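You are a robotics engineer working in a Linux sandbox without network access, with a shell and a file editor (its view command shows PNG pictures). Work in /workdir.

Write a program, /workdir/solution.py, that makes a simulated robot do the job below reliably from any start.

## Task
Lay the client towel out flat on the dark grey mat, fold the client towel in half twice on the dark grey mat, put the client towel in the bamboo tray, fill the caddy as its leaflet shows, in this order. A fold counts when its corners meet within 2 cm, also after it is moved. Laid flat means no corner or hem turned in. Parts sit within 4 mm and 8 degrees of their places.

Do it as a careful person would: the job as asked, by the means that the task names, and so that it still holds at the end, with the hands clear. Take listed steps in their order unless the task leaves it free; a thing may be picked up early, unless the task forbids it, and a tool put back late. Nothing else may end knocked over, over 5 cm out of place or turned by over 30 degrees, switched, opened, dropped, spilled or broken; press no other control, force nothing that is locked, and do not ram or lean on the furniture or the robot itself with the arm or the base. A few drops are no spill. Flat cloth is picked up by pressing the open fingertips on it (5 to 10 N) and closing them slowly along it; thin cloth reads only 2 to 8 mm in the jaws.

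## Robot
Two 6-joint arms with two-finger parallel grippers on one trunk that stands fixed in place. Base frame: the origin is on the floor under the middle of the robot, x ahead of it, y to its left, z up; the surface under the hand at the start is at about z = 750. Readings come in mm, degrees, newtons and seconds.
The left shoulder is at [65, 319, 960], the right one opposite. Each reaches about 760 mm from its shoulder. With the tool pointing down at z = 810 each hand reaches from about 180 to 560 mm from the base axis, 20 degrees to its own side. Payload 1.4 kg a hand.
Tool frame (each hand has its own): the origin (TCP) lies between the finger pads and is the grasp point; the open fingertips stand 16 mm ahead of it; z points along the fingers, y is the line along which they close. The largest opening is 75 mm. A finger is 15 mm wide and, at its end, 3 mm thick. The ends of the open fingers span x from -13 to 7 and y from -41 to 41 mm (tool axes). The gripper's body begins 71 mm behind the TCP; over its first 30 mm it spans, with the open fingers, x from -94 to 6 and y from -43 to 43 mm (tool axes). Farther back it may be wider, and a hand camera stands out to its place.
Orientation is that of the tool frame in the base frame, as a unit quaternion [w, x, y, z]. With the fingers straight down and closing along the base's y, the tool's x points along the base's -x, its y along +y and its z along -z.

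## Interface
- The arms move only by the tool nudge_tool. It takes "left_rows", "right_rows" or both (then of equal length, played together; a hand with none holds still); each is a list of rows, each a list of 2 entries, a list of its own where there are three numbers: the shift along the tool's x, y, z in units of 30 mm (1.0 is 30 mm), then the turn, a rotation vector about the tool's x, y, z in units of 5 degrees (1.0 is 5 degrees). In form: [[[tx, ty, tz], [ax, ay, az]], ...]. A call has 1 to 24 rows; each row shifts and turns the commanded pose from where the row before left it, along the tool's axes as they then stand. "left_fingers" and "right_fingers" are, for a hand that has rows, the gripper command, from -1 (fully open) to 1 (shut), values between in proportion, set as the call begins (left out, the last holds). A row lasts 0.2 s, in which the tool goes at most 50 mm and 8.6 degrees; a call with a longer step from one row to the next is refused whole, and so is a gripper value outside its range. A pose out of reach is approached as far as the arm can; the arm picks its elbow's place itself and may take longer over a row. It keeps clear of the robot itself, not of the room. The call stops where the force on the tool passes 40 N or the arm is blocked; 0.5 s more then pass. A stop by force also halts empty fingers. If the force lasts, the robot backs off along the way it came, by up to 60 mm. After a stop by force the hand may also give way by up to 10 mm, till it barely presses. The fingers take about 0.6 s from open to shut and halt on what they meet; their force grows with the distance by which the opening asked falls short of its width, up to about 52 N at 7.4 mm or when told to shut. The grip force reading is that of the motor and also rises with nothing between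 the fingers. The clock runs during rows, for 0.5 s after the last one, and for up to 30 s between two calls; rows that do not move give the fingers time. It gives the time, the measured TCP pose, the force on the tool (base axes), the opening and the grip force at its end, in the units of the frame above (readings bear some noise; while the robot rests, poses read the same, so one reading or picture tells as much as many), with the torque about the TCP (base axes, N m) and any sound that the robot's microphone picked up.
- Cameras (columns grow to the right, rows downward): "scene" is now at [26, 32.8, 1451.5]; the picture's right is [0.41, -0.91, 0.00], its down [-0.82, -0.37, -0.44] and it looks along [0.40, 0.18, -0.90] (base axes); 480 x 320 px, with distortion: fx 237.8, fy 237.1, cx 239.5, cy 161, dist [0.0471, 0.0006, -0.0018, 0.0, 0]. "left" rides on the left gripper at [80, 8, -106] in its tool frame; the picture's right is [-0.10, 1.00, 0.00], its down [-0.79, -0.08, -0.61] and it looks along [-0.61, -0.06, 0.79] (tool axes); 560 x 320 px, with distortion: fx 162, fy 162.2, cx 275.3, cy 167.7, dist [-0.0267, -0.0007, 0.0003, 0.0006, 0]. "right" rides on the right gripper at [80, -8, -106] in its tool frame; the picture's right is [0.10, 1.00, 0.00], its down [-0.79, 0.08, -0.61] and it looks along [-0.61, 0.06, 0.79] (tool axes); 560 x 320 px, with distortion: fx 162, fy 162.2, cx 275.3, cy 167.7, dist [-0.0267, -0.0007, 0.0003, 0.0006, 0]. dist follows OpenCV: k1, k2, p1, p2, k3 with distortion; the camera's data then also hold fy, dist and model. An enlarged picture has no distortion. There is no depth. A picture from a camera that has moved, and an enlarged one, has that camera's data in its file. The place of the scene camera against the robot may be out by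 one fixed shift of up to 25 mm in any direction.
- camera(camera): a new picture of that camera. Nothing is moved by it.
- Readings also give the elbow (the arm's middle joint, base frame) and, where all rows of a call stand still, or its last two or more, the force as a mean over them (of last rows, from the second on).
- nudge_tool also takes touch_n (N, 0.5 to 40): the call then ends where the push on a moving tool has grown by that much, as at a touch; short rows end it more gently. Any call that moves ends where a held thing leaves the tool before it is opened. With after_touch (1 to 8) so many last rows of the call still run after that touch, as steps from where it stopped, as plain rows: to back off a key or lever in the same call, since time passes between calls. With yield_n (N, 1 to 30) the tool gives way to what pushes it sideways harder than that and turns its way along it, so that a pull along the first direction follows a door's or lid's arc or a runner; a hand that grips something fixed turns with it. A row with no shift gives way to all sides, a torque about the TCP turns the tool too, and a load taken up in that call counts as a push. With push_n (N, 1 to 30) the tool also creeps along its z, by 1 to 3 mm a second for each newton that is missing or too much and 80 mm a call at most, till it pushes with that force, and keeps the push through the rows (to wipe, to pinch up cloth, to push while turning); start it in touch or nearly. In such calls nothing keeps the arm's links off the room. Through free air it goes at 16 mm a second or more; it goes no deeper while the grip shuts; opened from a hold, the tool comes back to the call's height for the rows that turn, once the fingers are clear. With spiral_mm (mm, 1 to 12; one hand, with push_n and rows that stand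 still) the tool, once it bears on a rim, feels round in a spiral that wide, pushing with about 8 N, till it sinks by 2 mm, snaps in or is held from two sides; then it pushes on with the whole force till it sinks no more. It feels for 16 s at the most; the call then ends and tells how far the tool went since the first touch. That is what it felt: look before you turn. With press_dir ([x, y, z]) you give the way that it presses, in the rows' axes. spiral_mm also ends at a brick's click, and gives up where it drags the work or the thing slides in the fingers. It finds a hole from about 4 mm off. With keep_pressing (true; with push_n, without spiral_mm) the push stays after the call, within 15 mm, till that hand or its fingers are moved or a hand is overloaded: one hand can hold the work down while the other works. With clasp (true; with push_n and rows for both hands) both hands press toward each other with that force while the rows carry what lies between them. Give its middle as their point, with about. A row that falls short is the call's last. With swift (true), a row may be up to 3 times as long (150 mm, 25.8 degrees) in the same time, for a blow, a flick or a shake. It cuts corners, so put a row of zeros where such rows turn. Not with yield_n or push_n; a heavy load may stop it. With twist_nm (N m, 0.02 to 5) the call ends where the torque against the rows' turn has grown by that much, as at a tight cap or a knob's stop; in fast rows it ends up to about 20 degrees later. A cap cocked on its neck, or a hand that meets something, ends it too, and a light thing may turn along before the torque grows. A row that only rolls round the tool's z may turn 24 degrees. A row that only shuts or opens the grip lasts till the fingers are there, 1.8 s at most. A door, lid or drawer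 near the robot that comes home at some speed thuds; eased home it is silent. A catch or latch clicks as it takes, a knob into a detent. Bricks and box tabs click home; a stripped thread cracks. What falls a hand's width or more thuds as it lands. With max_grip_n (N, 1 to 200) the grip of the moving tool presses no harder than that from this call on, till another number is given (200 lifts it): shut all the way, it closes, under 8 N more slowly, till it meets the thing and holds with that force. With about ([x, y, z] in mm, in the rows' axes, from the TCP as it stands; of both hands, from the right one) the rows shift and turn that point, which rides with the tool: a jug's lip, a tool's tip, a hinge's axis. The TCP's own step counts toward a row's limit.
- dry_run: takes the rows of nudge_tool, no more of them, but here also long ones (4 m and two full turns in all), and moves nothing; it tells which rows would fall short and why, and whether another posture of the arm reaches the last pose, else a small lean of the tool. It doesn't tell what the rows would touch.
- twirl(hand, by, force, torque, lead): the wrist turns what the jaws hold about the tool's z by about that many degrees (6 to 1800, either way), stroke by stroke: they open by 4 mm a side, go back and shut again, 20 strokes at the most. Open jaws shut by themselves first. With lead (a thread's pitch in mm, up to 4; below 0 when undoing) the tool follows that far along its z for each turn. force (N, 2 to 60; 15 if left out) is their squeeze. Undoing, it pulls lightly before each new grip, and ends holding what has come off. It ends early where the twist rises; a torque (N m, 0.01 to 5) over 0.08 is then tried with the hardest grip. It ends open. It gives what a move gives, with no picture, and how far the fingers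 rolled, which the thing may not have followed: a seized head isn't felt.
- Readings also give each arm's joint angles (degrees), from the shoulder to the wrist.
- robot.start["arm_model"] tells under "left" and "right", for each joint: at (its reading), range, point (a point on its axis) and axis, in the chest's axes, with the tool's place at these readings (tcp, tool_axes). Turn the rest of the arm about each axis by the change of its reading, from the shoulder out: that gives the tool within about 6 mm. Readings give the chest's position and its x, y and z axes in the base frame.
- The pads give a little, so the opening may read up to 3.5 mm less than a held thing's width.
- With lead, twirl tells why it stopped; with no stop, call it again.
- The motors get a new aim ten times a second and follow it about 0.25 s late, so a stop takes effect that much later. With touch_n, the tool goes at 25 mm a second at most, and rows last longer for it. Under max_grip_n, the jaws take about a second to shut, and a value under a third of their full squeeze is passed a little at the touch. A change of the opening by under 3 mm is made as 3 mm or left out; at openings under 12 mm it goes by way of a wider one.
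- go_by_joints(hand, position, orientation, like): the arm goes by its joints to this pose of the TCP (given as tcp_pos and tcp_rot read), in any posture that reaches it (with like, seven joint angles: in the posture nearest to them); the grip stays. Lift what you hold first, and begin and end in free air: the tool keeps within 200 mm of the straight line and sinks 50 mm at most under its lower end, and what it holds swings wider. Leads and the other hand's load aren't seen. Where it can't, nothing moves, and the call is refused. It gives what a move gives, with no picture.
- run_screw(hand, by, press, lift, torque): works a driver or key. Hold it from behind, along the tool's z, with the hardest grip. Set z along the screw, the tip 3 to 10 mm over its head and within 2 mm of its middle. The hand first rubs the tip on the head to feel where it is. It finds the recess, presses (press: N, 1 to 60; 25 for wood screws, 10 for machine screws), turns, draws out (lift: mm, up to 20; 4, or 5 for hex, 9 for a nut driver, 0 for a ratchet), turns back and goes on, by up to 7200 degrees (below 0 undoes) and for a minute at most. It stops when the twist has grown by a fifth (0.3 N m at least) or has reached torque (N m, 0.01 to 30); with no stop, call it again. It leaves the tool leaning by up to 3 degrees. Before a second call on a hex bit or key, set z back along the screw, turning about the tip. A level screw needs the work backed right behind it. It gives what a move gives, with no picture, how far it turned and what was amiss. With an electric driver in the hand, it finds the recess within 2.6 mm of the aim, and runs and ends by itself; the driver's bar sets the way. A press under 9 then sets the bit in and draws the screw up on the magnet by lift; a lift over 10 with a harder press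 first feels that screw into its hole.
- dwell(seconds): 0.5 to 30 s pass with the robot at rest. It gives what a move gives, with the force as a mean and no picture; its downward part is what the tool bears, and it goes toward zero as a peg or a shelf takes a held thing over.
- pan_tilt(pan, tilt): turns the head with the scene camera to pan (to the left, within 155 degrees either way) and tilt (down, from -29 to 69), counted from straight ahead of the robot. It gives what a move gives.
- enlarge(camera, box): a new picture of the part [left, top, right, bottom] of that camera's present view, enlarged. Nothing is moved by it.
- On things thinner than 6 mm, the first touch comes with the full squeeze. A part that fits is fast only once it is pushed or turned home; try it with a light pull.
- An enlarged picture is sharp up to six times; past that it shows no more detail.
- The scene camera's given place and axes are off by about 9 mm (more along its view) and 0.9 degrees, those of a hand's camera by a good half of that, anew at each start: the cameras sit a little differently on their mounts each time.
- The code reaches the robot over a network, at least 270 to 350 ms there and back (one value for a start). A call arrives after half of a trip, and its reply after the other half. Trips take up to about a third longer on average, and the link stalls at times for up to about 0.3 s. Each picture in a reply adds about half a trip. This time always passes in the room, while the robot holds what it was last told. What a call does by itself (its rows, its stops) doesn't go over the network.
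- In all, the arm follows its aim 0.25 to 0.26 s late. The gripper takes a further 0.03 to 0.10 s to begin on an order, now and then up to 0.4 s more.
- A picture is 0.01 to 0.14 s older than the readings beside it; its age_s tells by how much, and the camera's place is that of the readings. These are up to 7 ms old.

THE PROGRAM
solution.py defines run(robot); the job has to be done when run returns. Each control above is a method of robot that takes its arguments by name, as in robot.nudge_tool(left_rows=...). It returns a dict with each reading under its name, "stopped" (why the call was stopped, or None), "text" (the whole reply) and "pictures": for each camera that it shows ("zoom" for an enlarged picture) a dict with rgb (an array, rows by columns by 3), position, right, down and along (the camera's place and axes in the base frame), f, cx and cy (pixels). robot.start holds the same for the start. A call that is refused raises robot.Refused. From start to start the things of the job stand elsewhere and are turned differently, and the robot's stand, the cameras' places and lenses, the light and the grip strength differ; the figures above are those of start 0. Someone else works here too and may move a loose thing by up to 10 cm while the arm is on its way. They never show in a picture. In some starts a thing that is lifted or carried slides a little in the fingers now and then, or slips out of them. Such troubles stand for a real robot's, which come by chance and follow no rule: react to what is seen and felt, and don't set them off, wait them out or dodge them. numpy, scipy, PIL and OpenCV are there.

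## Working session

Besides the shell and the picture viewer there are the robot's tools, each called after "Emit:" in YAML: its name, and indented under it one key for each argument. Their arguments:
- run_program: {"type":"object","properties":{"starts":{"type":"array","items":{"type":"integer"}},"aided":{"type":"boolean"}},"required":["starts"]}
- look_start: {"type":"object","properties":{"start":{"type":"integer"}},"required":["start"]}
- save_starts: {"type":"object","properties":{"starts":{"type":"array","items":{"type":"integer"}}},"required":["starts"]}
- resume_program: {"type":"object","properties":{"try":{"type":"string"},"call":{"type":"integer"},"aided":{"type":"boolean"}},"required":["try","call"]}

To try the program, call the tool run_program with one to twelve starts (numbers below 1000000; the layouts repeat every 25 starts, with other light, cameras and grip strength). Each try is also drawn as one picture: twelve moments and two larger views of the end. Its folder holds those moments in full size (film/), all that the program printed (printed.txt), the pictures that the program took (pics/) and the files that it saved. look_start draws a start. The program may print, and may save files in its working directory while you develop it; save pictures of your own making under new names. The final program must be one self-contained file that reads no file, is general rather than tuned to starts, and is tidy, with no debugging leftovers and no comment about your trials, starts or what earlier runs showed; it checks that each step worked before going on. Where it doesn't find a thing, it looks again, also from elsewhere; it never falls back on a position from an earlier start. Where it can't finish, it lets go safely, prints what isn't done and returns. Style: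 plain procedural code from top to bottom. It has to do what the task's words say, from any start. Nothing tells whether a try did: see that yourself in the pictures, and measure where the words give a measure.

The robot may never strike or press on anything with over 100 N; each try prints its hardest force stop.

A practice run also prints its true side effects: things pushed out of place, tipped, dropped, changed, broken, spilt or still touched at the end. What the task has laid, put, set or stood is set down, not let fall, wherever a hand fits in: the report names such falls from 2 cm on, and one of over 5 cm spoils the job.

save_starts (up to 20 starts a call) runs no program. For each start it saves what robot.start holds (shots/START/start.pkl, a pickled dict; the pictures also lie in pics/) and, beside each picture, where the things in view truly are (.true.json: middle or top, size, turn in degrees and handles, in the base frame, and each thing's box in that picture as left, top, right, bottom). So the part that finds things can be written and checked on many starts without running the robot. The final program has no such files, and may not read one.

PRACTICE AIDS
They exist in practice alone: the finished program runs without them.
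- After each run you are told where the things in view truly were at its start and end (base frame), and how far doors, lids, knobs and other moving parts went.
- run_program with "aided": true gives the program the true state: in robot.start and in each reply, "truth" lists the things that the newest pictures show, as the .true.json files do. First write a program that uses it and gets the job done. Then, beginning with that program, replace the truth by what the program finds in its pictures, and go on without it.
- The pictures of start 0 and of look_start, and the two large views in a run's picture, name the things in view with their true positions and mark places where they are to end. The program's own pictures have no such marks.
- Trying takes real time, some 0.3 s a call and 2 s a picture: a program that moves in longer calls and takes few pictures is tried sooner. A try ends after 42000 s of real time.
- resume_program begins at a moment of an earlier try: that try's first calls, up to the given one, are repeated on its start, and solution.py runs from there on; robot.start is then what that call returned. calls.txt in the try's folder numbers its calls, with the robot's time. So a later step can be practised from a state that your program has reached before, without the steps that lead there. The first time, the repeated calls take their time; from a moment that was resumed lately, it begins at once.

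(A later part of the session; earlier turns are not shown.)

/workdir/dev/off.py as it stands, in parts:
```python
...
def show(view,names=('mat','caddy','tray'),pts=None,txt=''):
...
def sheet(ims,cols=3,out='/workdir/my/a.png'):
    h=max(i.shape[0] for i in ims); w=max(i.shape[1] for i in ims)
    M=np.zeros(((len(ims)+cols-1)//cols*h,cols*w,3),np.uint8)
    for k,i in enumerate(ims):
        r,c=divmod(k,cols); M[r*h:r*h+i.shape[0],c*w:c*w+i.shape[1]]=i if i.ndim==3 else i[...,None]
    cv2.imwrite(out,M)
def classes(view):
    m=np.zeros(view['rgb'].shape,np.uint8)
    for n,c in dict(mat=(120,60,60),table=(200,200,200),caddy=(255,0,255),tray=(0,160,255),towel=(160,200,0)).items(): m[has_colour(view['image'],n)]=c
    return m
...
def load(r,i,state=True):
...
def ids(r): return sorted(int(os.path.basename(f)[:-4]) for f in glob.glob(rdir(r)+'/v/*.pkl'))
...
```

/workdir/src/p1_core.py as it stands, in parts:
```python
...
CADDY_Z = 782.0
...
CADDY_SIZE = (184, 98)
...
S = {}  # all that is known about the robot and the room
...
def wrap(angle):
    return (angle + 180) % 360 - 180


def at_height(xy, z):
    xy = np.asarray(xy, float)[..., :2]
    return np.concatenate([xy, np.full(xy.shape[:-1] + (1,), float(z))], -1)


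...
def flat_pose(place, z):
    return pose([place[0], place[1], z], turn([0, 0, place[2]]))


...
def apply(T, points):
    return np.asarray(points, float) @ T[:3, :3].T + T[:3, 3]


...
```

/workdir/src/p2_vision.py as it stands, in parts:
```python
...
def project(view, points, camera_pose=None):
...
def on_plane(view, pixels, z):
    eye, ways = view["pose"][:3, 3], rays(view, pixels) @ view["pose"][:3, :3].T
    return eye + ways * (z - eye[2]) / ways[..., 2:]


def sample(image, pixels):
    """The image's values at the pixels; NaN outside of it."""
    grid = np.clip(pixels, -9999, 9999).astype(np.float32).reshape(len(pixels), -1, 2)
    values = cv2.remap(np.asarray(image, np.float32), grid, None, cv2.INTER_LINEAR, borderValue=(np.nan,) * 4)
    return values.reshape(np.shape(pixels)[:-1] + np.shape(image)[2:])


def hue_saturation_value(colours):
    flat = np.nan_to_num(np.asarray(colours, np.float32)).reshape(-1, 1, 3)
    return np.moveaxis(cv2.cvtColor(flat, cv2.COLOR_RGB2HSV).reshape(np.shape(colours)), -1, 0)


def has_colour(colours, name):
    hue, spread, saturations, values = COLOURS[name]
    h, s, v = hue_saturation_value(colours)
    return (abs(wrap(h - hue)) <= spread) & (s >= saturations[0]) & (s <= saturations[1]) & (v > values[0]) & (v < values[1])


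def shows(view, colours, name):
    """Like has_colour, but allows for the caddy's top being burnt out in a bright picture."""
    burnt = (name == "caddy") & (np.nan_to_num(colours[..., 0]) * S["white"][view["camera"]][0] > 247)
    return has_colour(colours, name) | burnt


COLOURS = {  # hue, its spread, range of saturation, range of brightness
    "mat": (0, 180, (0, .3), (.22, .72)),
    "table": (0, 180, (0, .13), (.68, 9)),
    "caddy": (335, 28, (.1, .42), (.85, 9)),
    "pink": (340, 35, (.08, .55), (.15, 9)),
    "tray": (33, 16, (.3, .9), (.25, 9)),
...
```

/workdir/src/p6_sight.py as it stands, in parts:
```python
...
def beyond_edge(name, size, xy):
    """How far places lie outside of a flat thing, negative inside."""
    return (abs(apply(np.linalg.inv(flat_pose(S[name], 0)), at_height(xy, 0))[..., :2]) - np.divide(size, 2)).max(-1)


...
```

Emit:
run_program:
  starts: [125,126,127,128,129,130,131,133,137,138,142,144]
  aided: true

```text
start 125: the program ran to its end; ended at 212 s after 85 calls; force stops 0; side effects: none; picture: runs/082_start125/film.png
truly, at the start (base frame, mm): client towel middle [377.0, 177.0, 774.0], its own corners [[275.0, 150.0, 753.0], [400.0, 201.0, 753.0], [509.0, 234.0, 753.0], [272.0, 138.0, 753.0]], 22% lying open; dark grey mat top [380.0, 250.0, 750.0], turned -90.0 degrees; bamboo tray top [395.0, -98.0, 754.0], turned -110.0 degrees; manicure caddy middle [445.0, 593.0, 770.0], turned -92.0 degrees; base coat bottle middle [262.0, 658.0, 797.0], turned 111.0 degrees; cherry polish bottle middle [396.0, 388.0, 789.0], turned 161.0 degrees; top coat bottle middle [210.0, 575.0, 797.0], turned -2.0 degrees; nail prep bottle middle [337.0, 662.0, 797.0], turned -92.0 degrees; small oil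 bottle middle [247.0, 441.0, 764.0], turned 179.0 degrees; hand cream tube middle [203.0, 621.0, 800.0], turned 87.0 degrees; nail dusting brush middle [205.0, 758.0, 765.0], turned -3.0 degrees; bamboo tray middle [395.0, -98.0, 760.0], turned -110.0 degrees; caddy board middle [345.0, 596.0, 754.0], turned -92.0 degrees
truly, at the end (base frame, mm): client towel middle [377.0, 177.0, 774.0], its own corners [[275.0, 150.0, 753.0], [400.0, 201.0, 753.0], [509.0, 234.0, 753.0], [272.0, 138.0, 753.0]], 22% lying open; dark grey mat top [380.0, 250.0, 750.0], turned -90.0 degrees; bamboo tray top [395.0, -98.0, 754.0], turned -110.0 degrees; manicure caddy middle [445.0, 593.0, 770.0], turned -92.0 degrees; cherry polish bottle middle [396.0, 388.0, 789.0], turned 161.0 degrees; nail prep bottle middle [337.0, 662.0, 797.0], turned -92.0 degrees; small oil bottle middle [247.0, 441.0, 764.0], turned 179.0 degrees; hand cream tube middle [203.0, 621.0, 800.0], turned 87.0 degrees; nail dusting brush middle [205.0, 758.0, 765.0], turned -3.0 degrees; caddy board middle [345.0, 596.0, 754.0], turned -92.0 degrees; bamboo tray middle [395.0, -98.0, 760.0], turned -110.0 degrees; caddy leaflet middle [716.0, 613.0, 883.0], turned -78.0 degrees

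start 126: the program ran to its end; ended at 27 s after 24 calls; force stops 0; side effects: none; picture: runs/082_start126/film.png
truly, at the start (base frame, mm): client towel middle [330.0, 220.0, 779.0], its own corners [[244.0, 164.0, 753.0], [350.0, 249.0, 753.0], [447.0, 294.0, 753.0], [231.0, 186.0, 778.0]], 19% lying open; dark grey mat top [380.0, 250.0, 750.0], turned -90.0 degrees; bamboo tray top [374.0, -22.0, 754.0], turned -83.0 degrees; manicure caddy middle [504.0, 531.0, 770.0], turned 98.0 degrees; base coat bottle middle [237.0, 513.0, 797.0], turned -139.0 degrees; cherry polish bottle middle [340.0, 447.0, 764.0], turned 1.0 degrees; top coat bottle middle [315.0, 669.0, 797.0], turned -155.0 degrees; nail prep bottle middle [373.0, 688.0, 797.0], turned -40.0 degrees; small oil bottle middle [391.0, 607.0, 797.0], turned 10.0 degrees; hand cream tube middle [476.0, 748.0, 764.0], turned 175.0 degrees; nail dusting brush middle [223.0, 581.0, 796.0], turned 89.0 degrees; bamboo tray middle [374.0, -22.0, 760.0], turned -83.0 degrees; caddy board middle [373.0, 593.0, 754.0], turned -91.0 degrees
truly, at the end (base frame, mm): client towel middle [330.0, 220.0, 779.0], its own corners [[244.0, 164.0, 753.0], [350.0, 249.0, 753.0], [447.0, 294.0, 753.0], [231.0, 186.0, 778.0]], 19% lying open; dark grey mat top [380.0, 250.0, 750.0], turned -90.0 degrees; bamboo tray top [374.0, -22.0, 754.0], turned -83.0 degrees; manicure caddy middle [504.0, 531.0, 770.0], turned 98.0 degrees; base coat bottle middle [237.0, 513.0, 797.0], turned -139.0 degrees; cherry polish bottle middle [340.0, 447.0, 764.0], turned 1.0 degrees; top coat bottle middle [315.0, 669.0, 797.0], turned -155.0 degrees; nail prep bottle middle [373.0, 688.0, 797.0],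 turned -40.0 degrees; small oil bottle middle [391.0, 607.0, 797.0], turned 10.0 degrees; hand cream tube middle [476.0, 748.0, 764.0], turned 175.0 degrees; nail dusting brush middle [223.0, 581.0, 796.0], turned 89.0 degrees; caddy board middle [373.0, 593.0, 754.0], turned -91.0 degrees; bamboo tray middle [374.0, -22.0, 760.0], turned -83.0 degrees

start 127: the program ran to its end; ended at 208 s after 89 calls; force stops 0; side effects: none; picture: runs/082_start127/film.png
truly, at the start (base frame, mm): client towel middle [301.0, 206.0, 777.0], its own corners [[217.0, 144.0, 753.0], [319.0, 231.0, 753.0], [426.0, 284.0, 753.0], [197.0, 161.0, 789.0]], 18% lying open; dark grey mat top [380.0, 250.0, 750.0], turned -90.0 degrees; bamboo tray top [343.0, -44.0, 754.0], turned -68.0 degrees; manicure caddy middle [478.0, 656.0, 770.0], turned 115.0 degrees; base coat bottle middle [214.0, 502.0, 797.0], turned -3.0 degrees; cherry polish bottle middle [376.0, 439.0, 764.0], turned -178.0 degrees; top coat bottle middle [304.0, 450.0, 764.0], turned 179.0 degrees; nail prep bottle middle [279.0, 636.0, 797.0], turned 87.0 degrees; small oil bottle middle [355.0, 544.0, 797.0], turned -83.0 degrees; hand cream tube middle [200.0, 583.0, 800.0], turned -15.0 degrees; nail dusting brush middle [293.0, 692.0, 796.0], turned -105.0 degrees; bamboo tray middle [343.0, -44.0, 760.0], turned -68.0 degrees; caddy board middle [355.0, 600.0, 754.0], turned -90.0 degrees
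truly, at the end (base frame, mm): client towel middle [301.0, 206.0, 777.0], its own corners [[217.0, 144.0, 753.0], [319.0, 231.0, 753.0], [426.0, 284.0, 753.0], [197.0, 161.0, 789.0]], 18% lying open; dark grey mat top [380.0, 250.0, 750.0], turned -90.0 degrees; bamboo tray top [343.0, -44.0, 754.0], turned -68.0 degrees; manicure caddy middle [478.0, 656.0, 770.0], turned 115.0 degrees; base coat bottle middle [214.0, 502.0, 797.0], turned -3.0 degrees; cherry polish bottle middle [376.0, 439.0, 764.0], turned -178.0 degrees; top coat bottle middle [304.0, 450.0, 764.0], turned 179.0 degrees; small oil bottle middle [355.0, 544.0, 797.0], turned -83.0 degrees; caddy board middle [355.0, 600.0, 754.0], turned -90.0 degrees; caddy leaflet middle [714.0, 633.0, 883.0], turned -87.0 degrees; bamboo tray middle [343.0, -44.0, 760.0], turned -68.0 degrees

start 128: the program ran to its end; ended at 214 s after 92 calls; force stops 0; side effects: none; picture: runs/082_start128/film.png
truly, at the start (base frame, mm): client towel middle [380.0, 206.0, 779.0], its own corners [[274.0, 199.0, 753.0], [410.0, 216.0, 753.0], [523.0, 185.0, 757.0], [282.0, 225.0, 776.0]], 18% lying open; dark grey mat top [380.0, 300.0, 750.0], turned -90.0 degrees; bamboo tray top [389.0, -31.0, 754.0], turned -74.0 degrees; manicure caddy middle [467.0, 676.0, 770.0], turned -7.0 degrees; base coat bottle middle [226.0, 639.0, 797.0], turned -178.0 degrees; cherry polish bottle middle [230.0, 709.0, 797.0], turned 80.0 degrees; top coat bottle middle [495.0, 564.0, 797.0], turned 56.0 degrees; nail prep bottle middle [276.0, 674.0, 797.0], turned 4.0 degrees; small oil bottle middle [335.0, 741.0, 797.0], turned -8.0 degrees; hand cream tube middle [223.0, 583.0, 800.0], turned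 49.0 degrees; nail dusting brush middle [451.0, 509.0, 765.0], turned 9.0 degrees; bamboo tray middle [389.0, -31.0, 760.0], turned -74.0 degrees; caddy board middle [348.0, 648.0, 754.0], turned -88.0 degrees
truly, at the end (base frame, mm): client towel middle [380.0, 206.0, 779.0], its own corners [[274.0, 199.0, 753.0], [410.0, 216.0, 753.0], [523.0, 185.0, 757.0], [282.0, 225.0, 776.0]], 18% lying open; dark grey mat top [380.0, 300.0, 750.0], turned -90.0 degrees; bamboo tray top [389.0, -31.0, 754.0], turned -74.0 degrees; manicure caddy middle [467.0, 676.0, 770.0], turned -7.0 degrees; cherry polish bottle middle [230.0, 709.0, 797.0], turned 80.0 degrees; top coat bottle middle [495.0, 564.0, 797.0], turned 56.0 degrees; small oil bottle middle [335.0, 741.0, 797.0], turned -8.0 degrees; nail dusting brush middle [451.0, 509.0, 765.0], turned 9.0 degrees; caddy board middle [348.0, 648.0, 754.0], turned -88.0 degrees; caddy leaflet middle [725.0, 604.0, 883.0], turned -85.0 degrees; bamboo tray middle [389.0, -31.0, 760.0], turned -74.0 degrees

start 129: the program ran to its end; ended at 204 s after 82 calls; force stops 0; side effects: none; picture: runs/082_start129/film.png
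truly, at the start (base frame, mm): client towel middle [319.0, 228.0, 779.0], its own corners [[242.0, 159.0, 753.0], [334.0, 259.0, 753.0], [432.0, 321.0, 753.0], [229.0, 172.0, 777.0]], 18% lying open; dark grey mat top [380.0, 250.0, 750.0], turned -90.0 degrees; bamboo tray top [374.0, -112.0, 754.0], turned -88.0 degrees; manicure caddy middle [493.0, 626.0, 770.0], turned -67.0 degrees; base coat bottle middle [222.0, 637.0, 797.0], turned 147.0 degrees; cherry polish bottle middle [213.0, 505.0, 797.0], turned -81.0 degrees; top coat bottle middle [290.0, 663.0, 797.0], turned -84.0 degrees; nail prep bottle middle [373.0, 436.0, 764.0], turned 2.0 degrees; small oil bottle middle [286.0, 445.0, 764.0], turned -177.0 degrees; hand cream tube middle [281.0, 611.0, 800.0], turned 135.0 degrees; nail dusting brush middle [357.0, 659.0, 796.0], turned 129.0 degrees; bamboo tray middle [374.0, -112.0, 760.0], turned -88.0 degrees; caddy board middle [355.0, 600.0, 754.0], turned -90.0 degrees
truly, at the end (base frame, mm): client towel middle [319.0, 228.0, 779.0], its own corners [[242.0, 159.0, 753.0], [334.0, 259.0, 753.0], [432.0, 321.0, 753.0], [229.0, 172.0, 777.0]], 18% lying open; dark grey mat top [380.0, 250.0, 750.0], turned -90.0 degrees; bamboo tray top [374.0, -112.0, 754.0], turned -88.0 degrees; manicure caddy middle [493.0, 626.0, 770.0], turned -67.0 degrees; cherry polish bottle middle [213.0, 505.0, 797.0], turned -81.0 degrees; top coat bottle middle [290.0, 663.0, 797.0], turned -84.0 degrees; nail prep bottle middle [373.0, 436.0, 764.0], turned 2.0 degrees; small oil bottle middle [286.0, 445.0, 764.0], turned -177.0 degrees; nail dusting brush middle [357.0, 659.0, 796.0], turned 129.0 degrees; caddy board middle [355.0, 600.0, 754.0],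 turned -90.0 degrees; bamboo tray middle [374.0, -112.0, 760.0], turned -88.0 degrees; caddy leaflet middle [751.0, 567.0, 883.0], turned -103.0 degrees

start 130: the program ran to its end; ended at 216 s after 92 calls; force stops 0; side effects: none; picture: runs/082_start130/film.png
truly, at the start (base frame, mm): client towel middle [281.0, 161.0, 780.0], its own corners [[181.0, 144.0, 753.0], [311.0, 174.0, 753.0], [417.0, 168.0, 753.0], [174.0, 161.0, 792.0]], 18% lying open; dark grey mat top [380.0, 250.0, 750.0], turned -90.0 degrees; bamboo tray top [340.0, -19.0, 754.0], turned -80.0 degrees; manicure caddy middle [464.0, 684.0, 770.0], turned 7.0 degrees; base coat bottle middle [264.0, 700.0, 797.0], turned -6.0 degrees; cherry polish bottle middle [479.0, 529.0, 797.0], turned -80.0 degrees; top coat bottle middle [207.0, 574.0, 797.0], turned -41.0 degrees; nail prep bottle middle [428.0, 533.0, 797.0], turned -52.0 degrees; small oil bottle middle [353.0, 568.0, 797.0], turned -30.0 degrees; hand cream tube middle [200.0, 675.0, 800.0], turned 124.0 degrees; nail dusting brush middle [263.0, 515.0, 796.0], turned -93.0 degrees; bamboo tray middle [340.0, -19.0, 760.0], turned -80.0 degrees; caddy board middle [338.0, 603.0, 754.0], turned -94.0 degrees
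truly, at the end (base frame, mm): client towel middle [281.0, 161.0, 780.0], its own corners [[181.0, 144.0, 753.0], [311.0, 174.0, 753.0], [417.0, 168.0, 753.0], [174.0, 161.0, 792.0]], 18% lying open; dark grey mat top [380.0, 250.0, 750.0], turned -90.0 degrees; bamboo tray top [340.0, -19.0, 754.0], turned -80.0 degrees; manicure caddy middle [464.0, 684.0, 770.0], turned 7.0 degrees; cherry polish bottle middle [479.0, 529.0, 797.0], turned -80.0 degrees; nail prep bottle middle [428.0, 533.0, 797.0], turned -52.0 degrees; small oil bottle middle [353.0, 568.0, 797.0], turned -30.0 degrees; hand cream tube middle [200.0, 675.0, 800.0], turned 124.0 degrees; nail dusting brush middle [263.0, 515.0, 796.0], turned -93.0 degrees; caddy board middle [338.0, 603.0, 754.0], turned -94.0 degrees; caddy leaflet middle [732.0, 526.0, 883.0], turned -91.0 degrees; bamboo tray middle [340.0, -19.0, 760.0], turned -80.0 degrees

start 131: the program ran to its end; ended at 217 s after 86 calls; force stops 0; side effects: none; picture: runs/082_start131/film.png
truly, at the start (base frame, mm): client towel middle [346.0, 183.0, 778.0], its own corners [[265.0, 123.0, 753.0], [366.0, 211.0, 753.0], [467.0, 256.0, 753.0], [254.0, 138.0, 772.0]], 18% lying open; dark grey mat top [380.0, 250.0, 750.0], turned -90.0 degrees; bamboo tray top [316.0, -20.0, 754.0], turned -91.0 degrees; manicure caddy middle [458.0, 583.0, 770.0], turned -90.0 degrees; base coat bottle middle [248.0, 661.0, 797.0], turned -70.0 degrees; cherry polish bottle middle [301.0, 739.0, 764.0], turned -179.0 degrees; top coat bottle middle [304.0, 535.0, 797.0], turned 19.0 degrees; nail prep bottle middle [361.0, 665.0, 797.0], turned 158.0 degrees; small oil bottle middle [202.0, 504.0, 797.0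], turned 48.0 degrees; hand cream tube middle [370.0, 526.0, 800.0], turned 1.0 degrees; nail dusting brush middle [348.0, 582.0, 796.0], turned -90.0 degrees; bamboo tray middle [316.0, -20.0, 760.0], turned -91.0 degrees; caddy board middle [358.0, 582.0, 754.0], turned -90.0 degrees
truly, at the end (base frame, mm): client towel middle [346.0, 183.0, 778.0], its own corners [[265.0, 123.0, 753.0], [366.0, 211.0, 753.0], [467.0, 256.0, 753.0], [254.0, 138.0, 772.0]], 18% lying open; dark grey mat top [380.0, 250.0, 750.0], turned -90.0 degrees; bamboo tray top [316.0, -20.0, 754.0], turned -91.0 degrees; manicure caddy middle [458.0, 583.0, 770.0], turned -90.0 degrees; cherry polish bottle middle [301.0, 739.0, 764.0], turned -179.0 degrees; top coat bottle middle [304.0, 535.0, 797.0], turned 19.0 degrees; nail prep bottle middle [361.0, 665.0, 797.0], turned 158.0 degrees; hand cream tube middle [370.0, 526.0, 800.0], turned 1.0 degrees; nail dusting brush middle [348.0, 582.0, 796.0], turned -90.0 degrees; caddy board middle [358.0, 582.0, 754.0], turned -90.0 degrees; bamboo tray middle [316.0, -20.0, 760.0], turned -91.0 degrees; caddy leaflet middle [727.0, 528.0, 883.0], turned -99.0 degrees

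start 133: the program ran to its end; ended at 215 s after 89 calls; force stops 0; side effects: none; picture: runs/082_start133/film.png
truly, at the start (base frame, mm): client towel middle [295.0, 214.0, 779.0], its own corners [[227.0, 134.0, 753.0], [308.0, 243.0, 753.0], [414.0, 310.0, 753.0], [214.0, 134.0, 781.0]], 20% lying open; dark grey mat top [380.0, 250.0, 750.0], turned -90.0 degrees; bamboo tray top [394.0, 2.0, 754.0], turned -70.0 degrees; manicure caddy middle [498.0, 623.0, 770.0], turned 103.0 degrees; base coat bottle middle [205.0, 758.0, 764.0], turned -180.0 degrees; cherry polish bottle middle [332.0, 683.0, 797.0], turned 128.0 degrees; top coat bottle middle [388.0, 570.0, 797.0], turned -9.0 degrees; nail prep bottle middle [200.0, 591.0, 797.0], turned 81.0 degrees; small oil bottle middle [281.0, 583.0, 797.0], turned 21.0 degrees; hand cream tube middle [283.0, 525.0, 800.0], turned -65.0 degrees; nail dusting brush middle [368.0, 464.0, 765.0], turned 175.0 degrees; bamboo tray middle [394.0, 2.0, 760.0], turned -70.0 degrees; caddy board middle [350.0, 602.0, 754.0], turned -90.0 degrees
truly, at the end (base frame, mm): client towel middle [295.0, 214.0, 779.0], its own corners [[227.0, 134.0, 753.0], [308.0, 243.0, 753.0], [414.0, 310.0, 753.0], [214.0, 134.0, 781.0]], 20% lying open; dark grey mat top [380.0, 250.0, 750.0], turned -90.0 degrees; bamboo tray top [394.0, 2.0, 754.0], turned -70.0 degrees; manicure caddy middle [498.0, 623.0, 770.0], turned 103.0 degrees; base coat bottle middle [205.0, 758.0, 764.0], turned -180.0 degrees; cherry polish bottle middle [332.0, 683.0, 797.0], turned 128.0 degrees; top coat bottle middle [388.0, 570.0, 797.0], turned -9.0 degrees; small oil bottle middle [281.0, 583.0, 797.0], turned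 21.0 degrees; hand cream tube middle [283.0, 525.0, 800.0], turned -65.0 degrees; nail dusting brush middle [368.0, 464.0, 765.0], turned 175.0 degrees; caddy board middle [350.0, 602.0, 754.0], turned -90.0 degrees; caddy leaflet middle [764.0, 562.0, 883.0], turned -79.0 degrees; bamboo tray middle [394.0, 2.0, 760.0], turned -70.0 degrees

start 137: the program ran to its end; ended at 231 s after 97 calls; force stops 0; side effects: none; picture: runs/082_start137/film.png
truly, at the start (base frame, mm): client towel middle [362.0, 184.0, 778.0], its own corners [[267.0, 137.0, 753.0], [385.0, 210.0, 753.0], [495.0, 238.0, 753.0], [261.0, 160.0, 783.0]], 18% lying open; dark grey mat top [380.0, 250.0, 750.0], turned -90.0 degrees; bamboo tray top [372.0, -99.0, 754.0], turned -91.0 degrees; manicure caddy middle [467.0, 580.0, 770.0], turned -93.0 degrees; base coat bottle middle [236.0, 630.0, 797.0], turned -107.0 degrees; cherry polish bottle middle [373.0, 545.0, 797.0], turned 40.0 degrees; top coat bottle middle [338.0, 752.0, 764.0], turned -3.0 degrees; nail prep bottle middle [325.0, 620.0, 797.0], turned 134.0 degrees; small oil bottle middle [235.0, 497.0, 797.0], turned 18.0 degrees; hand cream tube middle [229.0, 578.0, 800.0], turned 125.0 degrees; nail dusting brush middle [295.0, 536.0, 796.0], turned -101.0 degrees; bamboo tray middle [372.0, -99.0, 760.0], turned -91.0 degrees; caddy board middle [367.0, 586.0, 754.0], turned -93.0 degrees
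truly, at the end (base frame, mm): client towel middle [362.0, 184.0, 778.0], its own corners [[267.0, 137.0, 753.0], [385.0, 210.0, 753.0], [495.0, 238.0, 753.0], [261.0, 160.0, 783.0]], 18% lying open; dark grey mat top [380.0, 250.0, 750.0], turned -90.0 degrees; bamboo tray top [372.0, -99.0, 754.0], turned -91.0 degrees; manicure caddy middle [467.0, 580.0, 770.0], turned -93.0 degrees; cherry polish bottle middle [373.0, 545.0, 797.0], turned 40.0 degrees; top coat bottle middle [338.0, 752.0, 764.0], turned -3.0 degrees; nail prep bottle middle [325.0, 620.0, 797.0], turned 134.0 degrees; small oil bottle middle [235.0, 497.0, 797.0], turned 18.0 degrees; nail dusting brush middle [295.0, 536.0, 796.0], turned -101.0 degrees; caddy board middle [367.0, 586.0, 754.0], turned -93.0 degrees; caddy leaflet middle [664.0, 626.0, 883.0], turned -94.0 degrees; bamboo tray middle [372.0, -99.0, 760.0], turned -91.0 degrees

start 138: the program ran to its end; ended at 217 s after 95 calls; force stops 0; side effects: none; picture: runs/082_start138/film.png
truly, at the start (base frame, mm): client towel middle [329.0, 176.0, 779.0], its own corners [[227.0, 159.0, 753.0], [357.0, 186.0, 753.0], [467.0, 171.0, 753.0], [226.0, 172.0, 792.0]], 18% lying open; dark grey mat top [380.0, 250.0, 750.0], turned -90.0 degrees; bamboo tray top [365.0, -53.0, 754.0], turned -79.0 degrees; manicure caddy middle [439.0, 519.0, 770.0], turned -1.0 degrees; base coat bottle middle [339.0, 772.0, 789.0], turned -161.0 degrees; cherry polish bottle middle [208.0, 588.0, 797.0], turned -90.0 degrees; top coat bottle middle [410.0, 627.0, 797.0], turned -39.0 degrees; nail prep bottle middle [556.0, 616.0, 780.0], turned -20.0 degrees; small oil bottle middle [280.0, 756.0, 764.0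], turned -1.0 degrees; hand cream tube middle [281.0, 438.0, 763.0], turned -174.0 degrees; nail dusting brush middle [319.0, 635.0, 796.0], turned 147.0 degrees; bamboo tray middle [365.0, -53.0, 760.0], turned -79.0 degrees; caddy board middle [355.0, 600.0, 754.0], turned -90.0 degrees
truly, at the end (base frame, mm): client towel middle [329.0, 176.0, 779.0], its own corners [[227.0, 159.0, 753.0], [357.0, 186.0, 753.0], [467.0, 171.0, 753.0], [226.0, 172.0, 792.0]], 18% lying open; dark grey mat top [380.0, 250.0, 750.0], turned -90.0 degrees; bamboo tray top [365.0, -53.0, 754.0], turned -79.0 degrees; manicure caddy middle [439.0, 519.0, 770.0], turned -1.0 degrees; base coat bottle middle [339.0, 772.0, 789.0], turned -161.0 degrees; top coat bottle middle [410.0, 627.0, 797.0], turned -39.0 degrees; nail prep bottle middle [556.0, 616.0, 780.0], turned -20.0 degrees; small oil bottle middle [280.0, 756.0, 764.0], turned -1.0 degrees; hand cream tube middle [281.0, 438.0, 763.0], turned -174.0 degrees; nail dusting brush middle [319.0, 635.0, 796.0], turned 147.0 degrees; caddy board middle [355.0, 600.0, 754.0], turned -90.0 degrees; caddy leaflet middle [671.0, 627.0, 883.0], turned -94.0 degrees; bamboo tray middle [365.0, -53.0, 760.0], turned -79.0 degrees

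start 142: the program ran to its end; ended at 199 s after 81 calls; force stops 0; side effects: none; picture: runs/082_start142/film.png
truly, at the start (base frame, mm): client towel middle [327.0, 131.0, 778.0], its own corners [[224.0, 110.0, 753.0], [354.0, 141.0, 753.0], [470.0, 123.0, 753.0], [219.0, 128.0, 789.0]], 19% lying open; dark grey mat top [380.0, 250.0, 750.0], turned -90.0 degrees; bamboo tray top [374.0, -67.0, 754.0], turned -67.0 degrees; manicure caddy middle [428.0, 552.0, 770.0], turned 90.0 degrees; base coat bottle middle [334.0, 585.0, 797.0], turned 132.0 degrees; cherry polish bottle middle [570.0, 556.0, 764.0], turned -89.0 degrees; top coat bottle middle [578.0, 636.0, 764.0], turned -93.0 degrees; nail prep bottle middle [200.0, 621.0, 797.0], turned -100.0 degrees; small oil bottle middle [336.0, 515.0, 797.0], turned -139.0 degrees; hand cream tube middle [316.0, 767.0, 763.0], turned -5.0 degrees; nail dusting brush middle [332.0, 683.0, 796.0], turned -88.0 degrees; bamboo tray middle [374.0, -67.0, 760.0], turned -67.0 degrees; caddy board middle [355.0, 600.0, 754.0], turned -90.0 degrees
truly, at the end (base frame, mm): client towel middle [327.0, 131.0, 778.0], its own corners [[224.0, 110.0, 753.0], [354.0, 141.0, 753.0], [470.0, 123.0, 753.0], [219.0, 128.0, 789.0]], 19% lying open; dark grey mat top [380.0, 250.0, 750.0], turned -90.0 degrees; bamboo tray top [374.0, -67.0, 754.0], turned -67.0 degrees; manicure caddy middle [428.0, 552.0, 770.0], turned 90.0 degrees; base coat bottle middle [334.0, 585.0, 797.0], turned 132.0 degrees; cherry polish bottle middle [570.0, 556.0, 764.0], turned -89.0 degrees; top coat bottle middle [578.0, 636.0, 764.0], turned -93.0 degrees; small oil bottle middle [336.0, 515.0, 797.0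], turned -139.0 degrees; hand cream tube middle [316.0, 767.0, 763.0], turned -5.0 degrees; nail dusting brush middle [332.0, 683.0, 796.0], turned -88.0 degrees; caddy board middle [355.0, 600.0, 754.0], turned -90.0 degrees; bamboo tray middle [374.0, -67.0, 760.0], turned -67.0 degrees; caddy leaflet middle [732.0, 541.0, 883.0], turned -94.0 degrees

start 144: the program ran to its end; ended at 227 s after 100 calls; force stops 0; side effects: none; picture: runs/082_start144/film.png
truly, at the start (base frame, mm): client towel middle [301.0, 191.0, 779.0], its own corners [[218.0, 129.0, 753.0], [320.0, 218.0, 753.0], [421.0, 263.0, 753.0], [203.0, 151.0, 786.0]], 18% lying open; dark grey mat top [380.0, 250.0, 750.0], turned -90.0 degrees; bamboo tray top [317.0, -33.0, 754.0], turned -87.0 degrees; manicure caddy middle [462.0, 565.0, 770.0], turned -92.0 degrees; base coat bottle middle [234.0, 579.0, 797.0], turned 126.0 degrees; cherry polish bottle middle [332.0, 500.0, 797.0], turned 130.0 degrees; top coat bottle middle [462.0, 762.0, 764.0], turned -179.0 degrees; nail prep bottle middle [321.0, 690.0, 797.0], turned 47.0 degrees; small oil bottle middle [210.0, 632.0, 797.0], turned -153.0 degrees; hand cream tube middle [360.0, 575.0, 800.0], turned 8.0 degrees; nail dusting brush middle [219.0, 511.0, 796.0], turned -141.0 degrees; bamboo tray middle [317.0, -33.0, 760.0], turned -87.0 degrees; caddy board middle [366.0, 600.0, 754.0], turned -88.0 degrees
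truly, at the end (base frame, mm): client towel middle [301.0, 191.0, 779.0], its own corners [[218.0, 129.0, 753.0], [320.0, 218.0, 753.0], [421.0, 263.0, 753.0], [203.0, 151.0, 786.0]], 18% lying open; dark grey mat top [380.0, 250.0, 750.0], turned -90.0 degrees; bamboo tray top [317.0, -33.0, 754.0], turned -87.0 degrees; manicure caddy middle [462.0, 565.0, 770.0], turned -92.0 degrees; cherry polish bottle middle [332.0, 500.0, 797.0], turned 130.0 degrees; top coat bottle middle [462.0, 762.0, 764.0], turned -179.0 degrees; hand cream tube middle [360.0, 575.0, 800.0], turned 8.0 degrees; nail dusting brush middle [219.0, 511.0, 796.0], turned -141.0 degrees; caddy board middle [366.0, 600.0, 754.0], turned -88.0 degrees; caddy leaflet middle [673.0, 665.0, 883.0], turned -82.0 degrees; bamboo tray middle [317.0, -33.0, 760.0], turned -87.0 degrees
```

```bash
cd /workdir; cut -c1-220 runs/082_start126/log.txt | tail -14; for s in 125 127 128 129 130 131 133 137 138 142 144; do echo "== $s"; grep -E "found.*base coat" runs/082_start$s/log.txt | sed -E 's/.*found //; s/base coat//; s/\[[^]]*\] tilt/tilt/' | tr '\n' ';'; echo; grep BOARD runs/082_start$s/log.txt | cut -c1-40; python3 - <<E
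import re,numpy as np
for l in open('runs/082_start$s/log.txt'):
    m=re.search(r'FINAL.*err \[([^\]]*)\]',l)
    if m and np.abs(np.array(m.group(1).split(),float)).max()>5: print(l.strip())
E
done; grep TRUTH runs/082_start125/log.txt | cut -c1-300
```

```text
19|20s scene [ 15.7   3.3 -26.1   0.2  -0.2   0.    3.8  -9.1  -0.7   2.8  12.2  -0.6] {'mat': 121, 'caddy': 18, 'tray': 110}
21|24s survey [363. 244.   1.] [363. -35.   9.] [480. 525. 100.] [36.7 89.4 29. ]
24|24s scene [ 10.8   3.5 -28.7   0.2  -0.4   0.    1.5  -9.1  -0.   -0.6  12.6  -0.7] {'mat': 115, 'caddy': 19, 'tray': 108}
24|24s Traceback (most recent call last):
  File "solution.py", line 2125, in run
    get_bearings(); DEV['all'] = True
    ~~~~~~~~~~~~^^
  File "solution.py", line 2013, in get_bearings
    survey_table()
    ~~~~~~~~~~~~^^
  File "solution.py", line 807, in survey_table
    raise Failed("the mat, the tray and the caddy were not all found")
<run_path>.Failed: the mat, the tray and the caddy were not all found

== 125
scene  0.6 tilt 0.0 yaw -180 | err [-0.8 -0.4  0. ] 0;left  0.56 tilt 0.0 yaw -180 | err [-0.1  0.4 -0. ] 0;left  0.3 tilt 89.8 yaw -94 | err [341.8  98.7 -32.3] 0;
85|174s BOARD [-1. -4.] -2.0 {'name': 'c
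== 127
scene  0.77 tilt 0.0 yaw -180 | err [-0.9 -0.5  0. ] 0;left  0.35 tilt 0.0 yaw 180 | err [-0.3  0.7  0. ] 0;left  0.38 tilt 58.9 yaw 129 | err [404.3  38.9 -14.4] 0;
89|176s BOARD [ 1.1 -4.5] 0.0 {'name': '
== 128
scene  0.45 tilt 89.8 yaw 85 | err [368.   92.7 -32.4] 0;left  0.37 tilt 90.1 yaw -92 | err [-27.5 -50.3 -24.5] 0;left  0.4 tilt 0.0 yaw 180 | err [254.  -27.1  -0. ] 0;
92|173s BOARD [-4. -3.] 2.0 {'name': 'ca
92|173s FINAL hand cream 0 [234.8 606.  771.9] tilt 90.8 yaw 69 | err [  7.8  22.  -28.1] 0
92|173s FINAL base coat 0 [598.  732.7 764.6] tilt 89.8 yaw 85 | err [368.   92.7 -32.4] 0
== 129
scene  0.59 tilt 0.0 yaw 0 | err [-0.2 -0.1  0. ] 0;left  0.61 tilt 0.0 yaw 180 | err [0.6 0.8 0. ] 0;left  0.28 tilt 89.8 yaw 89 | err [ 358.3 -208.   -32.3] 0;
82|172s BOARD [-2.1 -2.4] 0.0 {'name': '
== 130
scene  0.6 tilt 0.0 yaw -180 | err [-0.7 -0.2 -0. ] 0;left  0.74 tilt 0.0 yaw -180 | err [-0.3  0.3  0. ] 0;left  0.26 tilt 89.8 yaw -102 | err [ 380.5 -281.6  -32.4] 0;
92|181s BOARD [-129.    1.] -2.0 {'name'
92|181s FINAL nail prep 0 [400.  526.7 789. ] tilt 0.0 yaw -0 | err [ 4.   5.7 -8. ] 0
92|181s FINAL cherry polish 0 [452.  521.9 789. ] tilt 0.0 yaw 0 | err [ 5.   4.9 -8. ] 0
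== 131
scene  0.51 tilt 90.3 yaw 67 | err [  8.6  24.6 -24.7] 0;left  0.68 tilt 0.0 yaw 180 | err [-0.3 -2.   0. ] 0;left  0.41 tilt 54.0 yaw -146 | err [ 312.1 -259.5  -12.3] 0;
86|177s BOARD [-5. -2.] 0.0 {'name': 'ca
== 133
scene  0.42 tilt 90.3 yaw 91 | err [-0.9 -1.1  0.3] 90;left  0.65 tilt 88.0 yaw 91 | err [-1.3  1.6  1.8] 90;left  0.32 tilt 90.0 yaw -173 | err [ 303.2 -253.4    8.5] 90;
89|178s BOARD [ 0. -4.] 0.0 {'name': 'ca
== 137
scene  0.44 tilt 89.8 yaw -105 | err [353.  152.8 -32.4] 0;left  0.34 tilt 89.9 yaw -11 | err [  59.  -125.3  -24.5] 0;left  0.54 tilt 90.0 yaw 84 | err [ 336.2 -111.4  -32.5] 0;
97|192s BOARD [-109.9    5.8] -4.0 {'nam
97|192s FINAL hand cream 0 [222.3 616.3 772.3] tilt 90.3 yaw 71 | err [  7.6  23.7 -27.7] 0
97|192s FINAL nail prep 0 [321.4 654.8 773.7] tilt 88.3 yaw 65 | err [  9.9  21.9 -23.3] 0
97|192s FINAL base coat 0 [558.8 533.1 764.5] tilt 90.0 yaw 84 | err [ 336.2 -111.4  -32.5] 0
== 138
scene  0.57 tilt 89.3 yaw 66 | err [  7.5  19.7 -24. ] 0;left  0.66 tilt 0.0 yaw -180 | err [1.3 2.7 0. ] 0;left  0.37 tilt 90.2 yaw 84 | err [ 239.  -308.9  -24.6] 0;
95|182s BOARD [-2.  1.] 2.0 {'name': 'ca
95|182s FINAL cherry polish 0 [230.1 632.4 772.3] tilt 90.2 yaw 72 | err [  6.1  20.4 -24.7] 0
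== 142
scene  0.63 tilt 0.0 yaw 180 | err [-1.  -0.3 -0. ] 0;left  0.71 tilt 0.0 yaw 180 | err [-0.6  0.5 -0. ] 0;left  0.41 tilt 90.1 yaw -98 | err [162.5 -43.  -24.6] 0;
81|163s BOARD [ 0.9 -2.4] 0.0 {'name': '
== 144
scene  0.65 tilt 0.0 yaw -0 | err [-0.3  1.2  0. ] 0;left  0.32 tilt 90.1 yaw 8 | err [ 42.  -89.3 -24.5] 0;left  0.49 tilt 90.1 yaw 96 | err [370.9 -37.9 -32.6] 0;
100|188s BOARD [-7.1 -2.2] 0.0 {'name': 
85|174s TRUTH [{'name': 'caddy leaflet', 'centre': [716.0, 613.0, 883.0], 'size': [420.0, 193.0, 265.0], 'yaw': -78.0, 'tilt': 0, 'foot_top_z': [750.0, 1015.0]}]
```

```bash
cd /workdir && cat > dev/y1.py <<'E'
exec(open('/workdir/dev/off.py').read())
ims=[]
I=ids('82_126')
for i in (I[-4],I[-1]):
    v=load('82_126',i); ims.append(show(v)); 
ims.append(classes(v)); print(S['white'])
for r in ('82_128','82_137','82_130'):
    n=0
    for i in ids(r):
        if i<45: continue
        v=load(r,i)
        if v.get('dist') is not None and np.any(v['dist']): ims.append(show(v,('board',) if 'board' in S else (),txt='%s %d'%(r,i))); n+=1
    print(n)
sheet(ims,3)
E
python3 dev/y1.py
```

```text
{'scene': array([210.9, 204. , 188.4], dtype=float32)}
3
3
3
```

View /workdir/my/a.png

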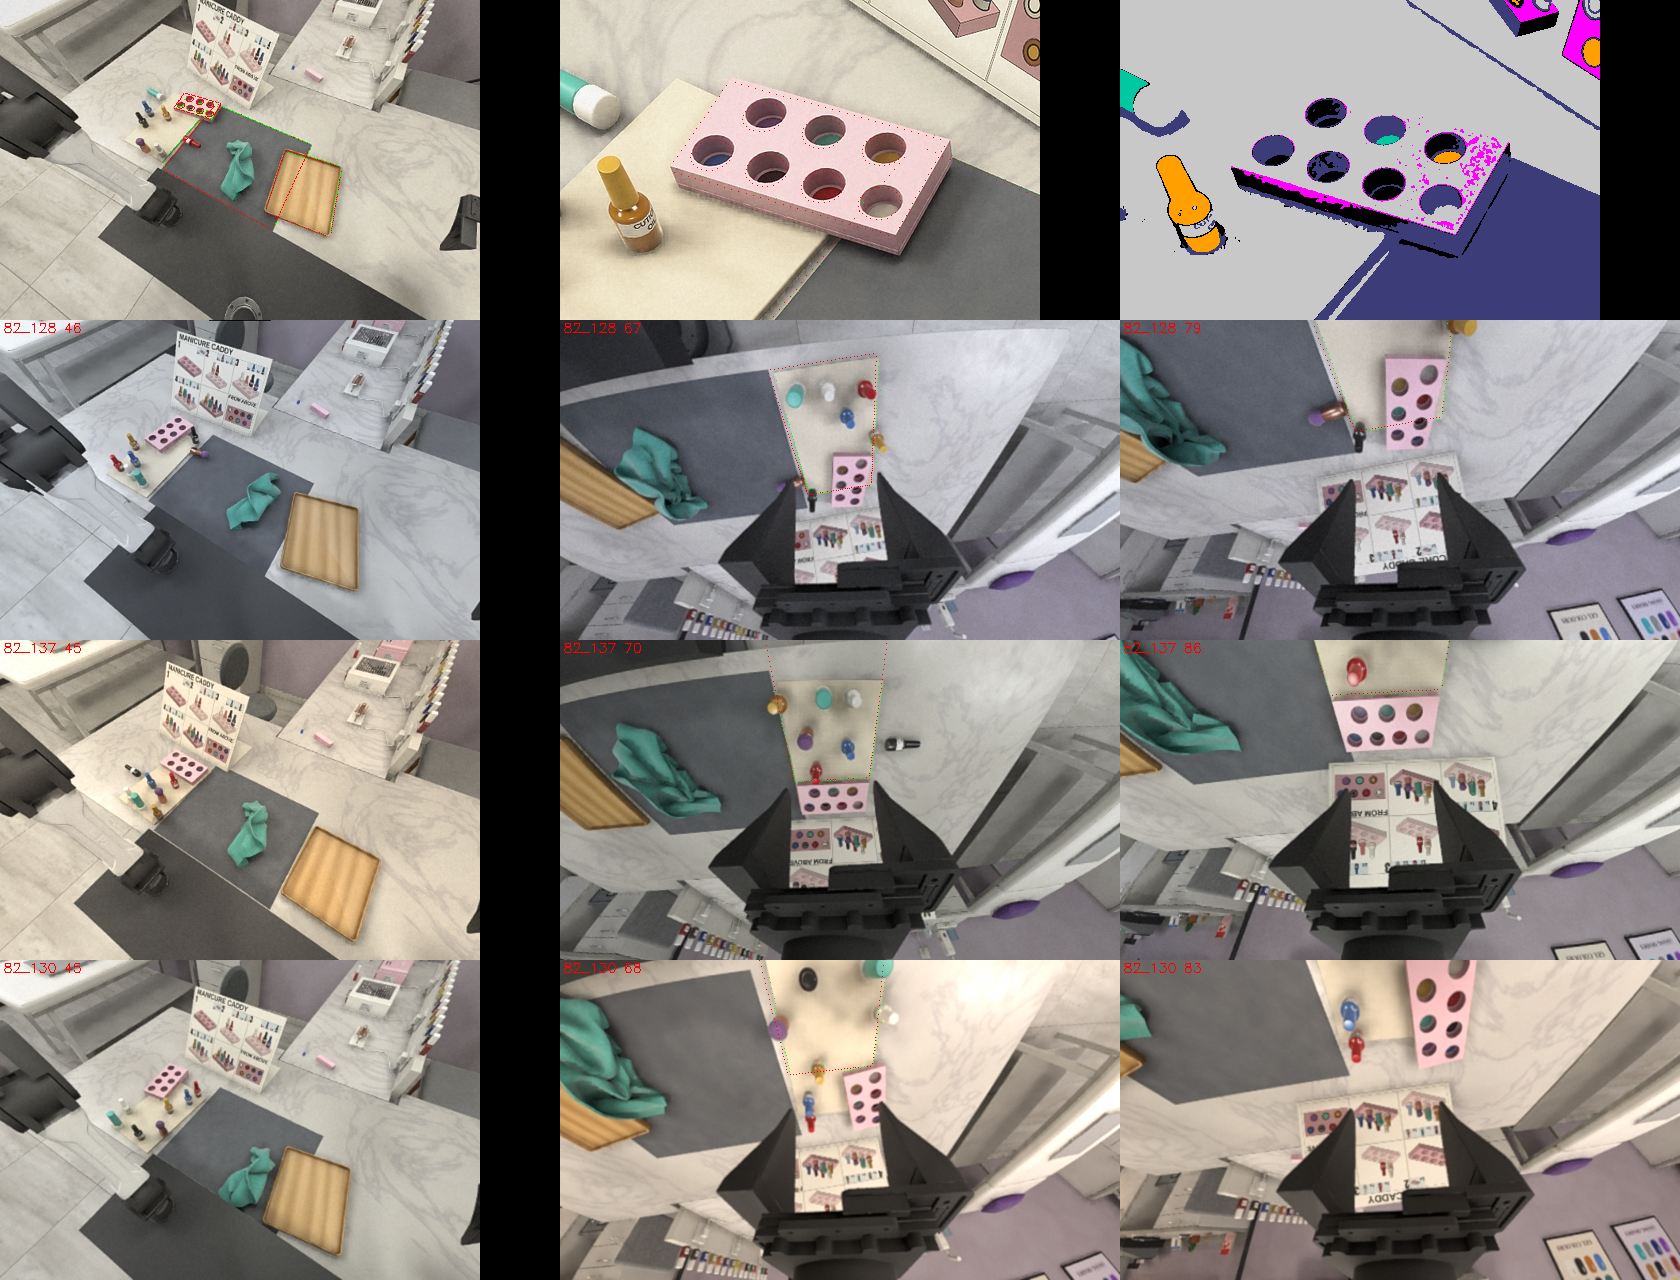

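```bash
cd /workdir && for p in "128 hand cream" "137 hand cream" "137 nail prep" "138 cherry" "131 base" "138 base"; do set -- $p; grep -A2 -E "rough $2" runs/082_start$1/log.txt | grep -E "rough $2|close|found.*$2" | head -3 | sed -E 's/array//g' | cut -c1-190; done
cat > dev/y1.py <<'E'
exec(open('/workdir/dev/off.py').read())
seen=set(); rows=[]
for d in sorted(glob.glob('/workdir/runs/0[4-9]*_start*'),reverse=True):
    s=d.split('start')[1]; r='%d_%s'%(int(os.path.basename(d)[:3]),s)
    if s in seen or not os.path.isdir(d+'/v'): continue
    got={}
    for i in ids(r)[6:40]:
        try: v=load(r,i)
        except Exception: break
        if 'regions' not in S or v['camera']=='right' or v['camera'] in got: continue
        if v['camera']=='left' and not S['sightings']['left']: continue
        P=apply(flat_pose(S['caddy'],CADDY_Z),at_height([[x,0] for x in range(-80,81,8)],0)); c=sample(v['image'],project(v,P)); c=c[np.isfinite(c[:,0])]
        if len(c)<15: continue
        h,sa,va=hue_saturation_value(c); got[v['camera']]=(np.median(wrap(h-335))+335,np.median(sa)*100,np.median(va)*100)
    if got: seen.add(s); rows.append((s,got))
for cam in ('scene','left'):
    A=np.array([g[cam] for s,g in rows if cam in g]); N=[s for s,g in rows if cam in g]; o=np.argsort(A[:,1])
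    print(cam,len(A),[(N[k],A[k].round().tolist()) for k in o[:7]],np.percentile(A,[0,50,100],axis=0).round().tolist())
E
python3 dev/y1.py
```

```text
54|78s    rough hand cream [(0.57, ([226., 584.])), (0.57, ([226., 584.])), (0.56, ([220., 566.])), (0.55, ([220., 566.]))]
58|78s    close [0.56, 0.55, 0.56, 0.58]
58|78s found scene hand cream 0.58 [234.8 606.  771.9] tilt 90.8 yaw 69 | err [  7.8  22.  -28.1] 0
53|77s    rough hand cream [(0.61, ([207., 576.])), (0.6, ([208., 576.])), (0.57, ([214., 593.]))]
56|77s    close [0.63, 0.63, 0.52]
56|77s found scene hand cream 0.63 [222.3 616.3 772.3] tilt 90.3 yaw 71 | err [  7.6  23.7 -27.7] 0
56|77s    rough nail prep [(0.72, ([310., 633.])), (0.64, ([304., 621.]))]
58|77s    close [0.53, 0.56]
58|77s found scene nail prep 0.56 [321.4 654.8 773.7] tilt 88.3 yaw 65 | err [  9.9  21.9 -23.3] 0
57|75s    rough cherry polish [(0.66, ([223., 612.])), (0.66, ([223., 612.])), (0.59, ([217., 596.]))]
60|75s    close [0.55, 0.55, 0.56]
60|75s found scene cherry polish 0.56 [230.1 632.4 772.3] tilt 90.2 yaw 72 | err [  6.1  20.4 -24.7] 0
55|76s    rough base coat [(0.54, ([279., 648.])), (0.49, ([620., 383.])), (0.44, ([423., 589.])), (0.43, ([283., 652.])), (0.41, ([622., 344.])), (0.4, ([623., 381.]))]
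61|76s    close [0.51, 0.47, 0.28, 0.42, 0.36, 0.4]
61|76s found scene base coat 0.51 [293.6 682.6 772.3] tilt 90.3 yaw 67 | err [  8.6  24.6 -24.7] 0
60|75s    rough base coat [(0.69, ([354., 796.])), (0.59, ([349., 782.])), (0.56, ([349., 781.])), (0.53, ([592., 544.])), (0.51, ([590., 465.])), (0.5, ([590., 466.]))]
66|75s    close [0.54, 0.57, 0.55, 0.43, 0.41, 0.44]
66|75s found scene base coat 0.57 [362.5 815.7 765. ] tilt 89.3 yaw 66 | err [  7.5  19.7 -24. ] 0
scene 47 [('27', [288.0, 7.0, 109.0]), ('34', [306.0, 7.0, 115.0]), ('115', [319.0, 7.0, 113.0]), ('36', [292.0, 7.0, 116.0]), ('114', [280.0, 8.0, 121.0]), ('26', [272.0, 8.0, 118.0]), ('144', [324.0, 8.0, 117.0])] [[272.0, 7.0, 109.0], [329.0, 13.0, 127.0], [337.0, 17.0, 140.0]]
left 10 [('3', [313.0, 7.0, 135.0]), ('127', [271.0, 8.0, 128.0]), ('142', [325.0, 10.0, 143.0]), ('129', [322.0, 11.0, 111.0]), ('0', [331.0, 14.0, 113.0]), ('125', [331.0, 14.0, 132.0]), ('1', [333.0, 14.0, 119.0])] [[271.0, 7.0, 111.0], [331.0, 14.0, 126.0], [335.0, 17.0, 143.0]]
```

```bash
cd /workdir && cat > dev/y1.py <<'E'
exec(open('/workdir/dev/off.py').read())
COLOURS['pale']=(315,50,(.055,.42),(1.03,9))
seen=set(); rows=[]
for d in sorted(glob.glob('/workdir/runs/0[4-9]*_start*'),reverse=True):
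    s=d.split('start')[1]; r='%d_%s'%(int(os.path.basename(d)[:3]),s)
    if s in seen or not os.path.isdir(d+'/v'): continue
    got={}
    for i in ids(r)[2:30]:
        try: v=load(r,i)
        except Exception: break
        if 'caddy' not in S or v['camera']=='right' or v['camera'] in got: continue
        if v['camera']=='left' and not S['sightings']['left']: continue
        if v['camera']=='scene' and v['f']<800: continue
        P=apply(flat_pose(S['caddy'],CADDY_Z),at_height([[x,0] for x in range(-80,81,2)],0)); c=sample(v['image'],project(v,P)); c=c[np.isfinite(c[:,0])]
        if len(c)<60: continue
        t=v['image'][np.isfinite(v['image'][...,0])]; W=S['white'][v['camera']]
        ground=on_plane(v,np.stack(np.meshgrid(np.arange(v['rgb'].shape[1]),np.arange(320)),-1),770)
        away=(beyond_edge('caddy',CADDY_SIZE,ground)>25)&(ground[...,0]<540)&(ground[...,0]>200)&(abs(ground[...,1]-500)<400)
        got[v['camera']]=[shows(v,c,'caddy').mean(),(shows(v,c,'caddy')|has_colour(c,'pale')).mean(),(has_colour(c,'caddy')|has_colour(c,'pale')).mean(),shows(v,v['image'],'caddy')[away].mean(),has_colour(v['image'],'pale')[away].mean(),*(np.median(c,0)*W/100),*W/100]
    if got: seen.add(s); rows.append((s,got))
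for s,g in rows:
    for cam,a in g.items():
        if min(a[:3])<.9 or max(a[3:5])>.01: print(s,cam,(np.array(a)*100).round().astype(int))
print(len(rows))
E
python3 dev/y1.py
```

```text
144 scene [100 100 100   7   0 255 230 252 214 212 218]
137 scene [100 100 100  10   0 254 221 215 216 202 182]
133 scene [100 100 100   4   0 255 217 223 192 185 177]
131 scene [100 100 100   6   0 255 221 234 204 198 191]
129 scene [ 81 100 100   0   0 247 225 242 193 195 195]
126 scene [  7 100 100   0   0 245 216 217 211 204 188]
119 scene [100 100 100   2   0 252 209 205 208 188 169]
115 scene [100 100  42   2   0 254 240 254 222 222 226]
114 scene [100 100 100  13   0 255 224 227 213 198 186]
36 scene [ 81  88  88  11   0 255 234 239 218 211 199]
35 scene [100 100 100   1   1 253 218 237 195 197 197]
34 scene [100 100  32  22   0 255 245 255 221 223 221]
30 scene [100 100 100   4   0 255 224 228 204 202 190]
27 scene [ 65  67  42  36   0 254 236 247 231 224 218]
26 scene [ 98 100  96  39   0 255 238 253 222 217 212]
4 scene [100 100 100  10   0 254 202 203 196 180 166]
48
```

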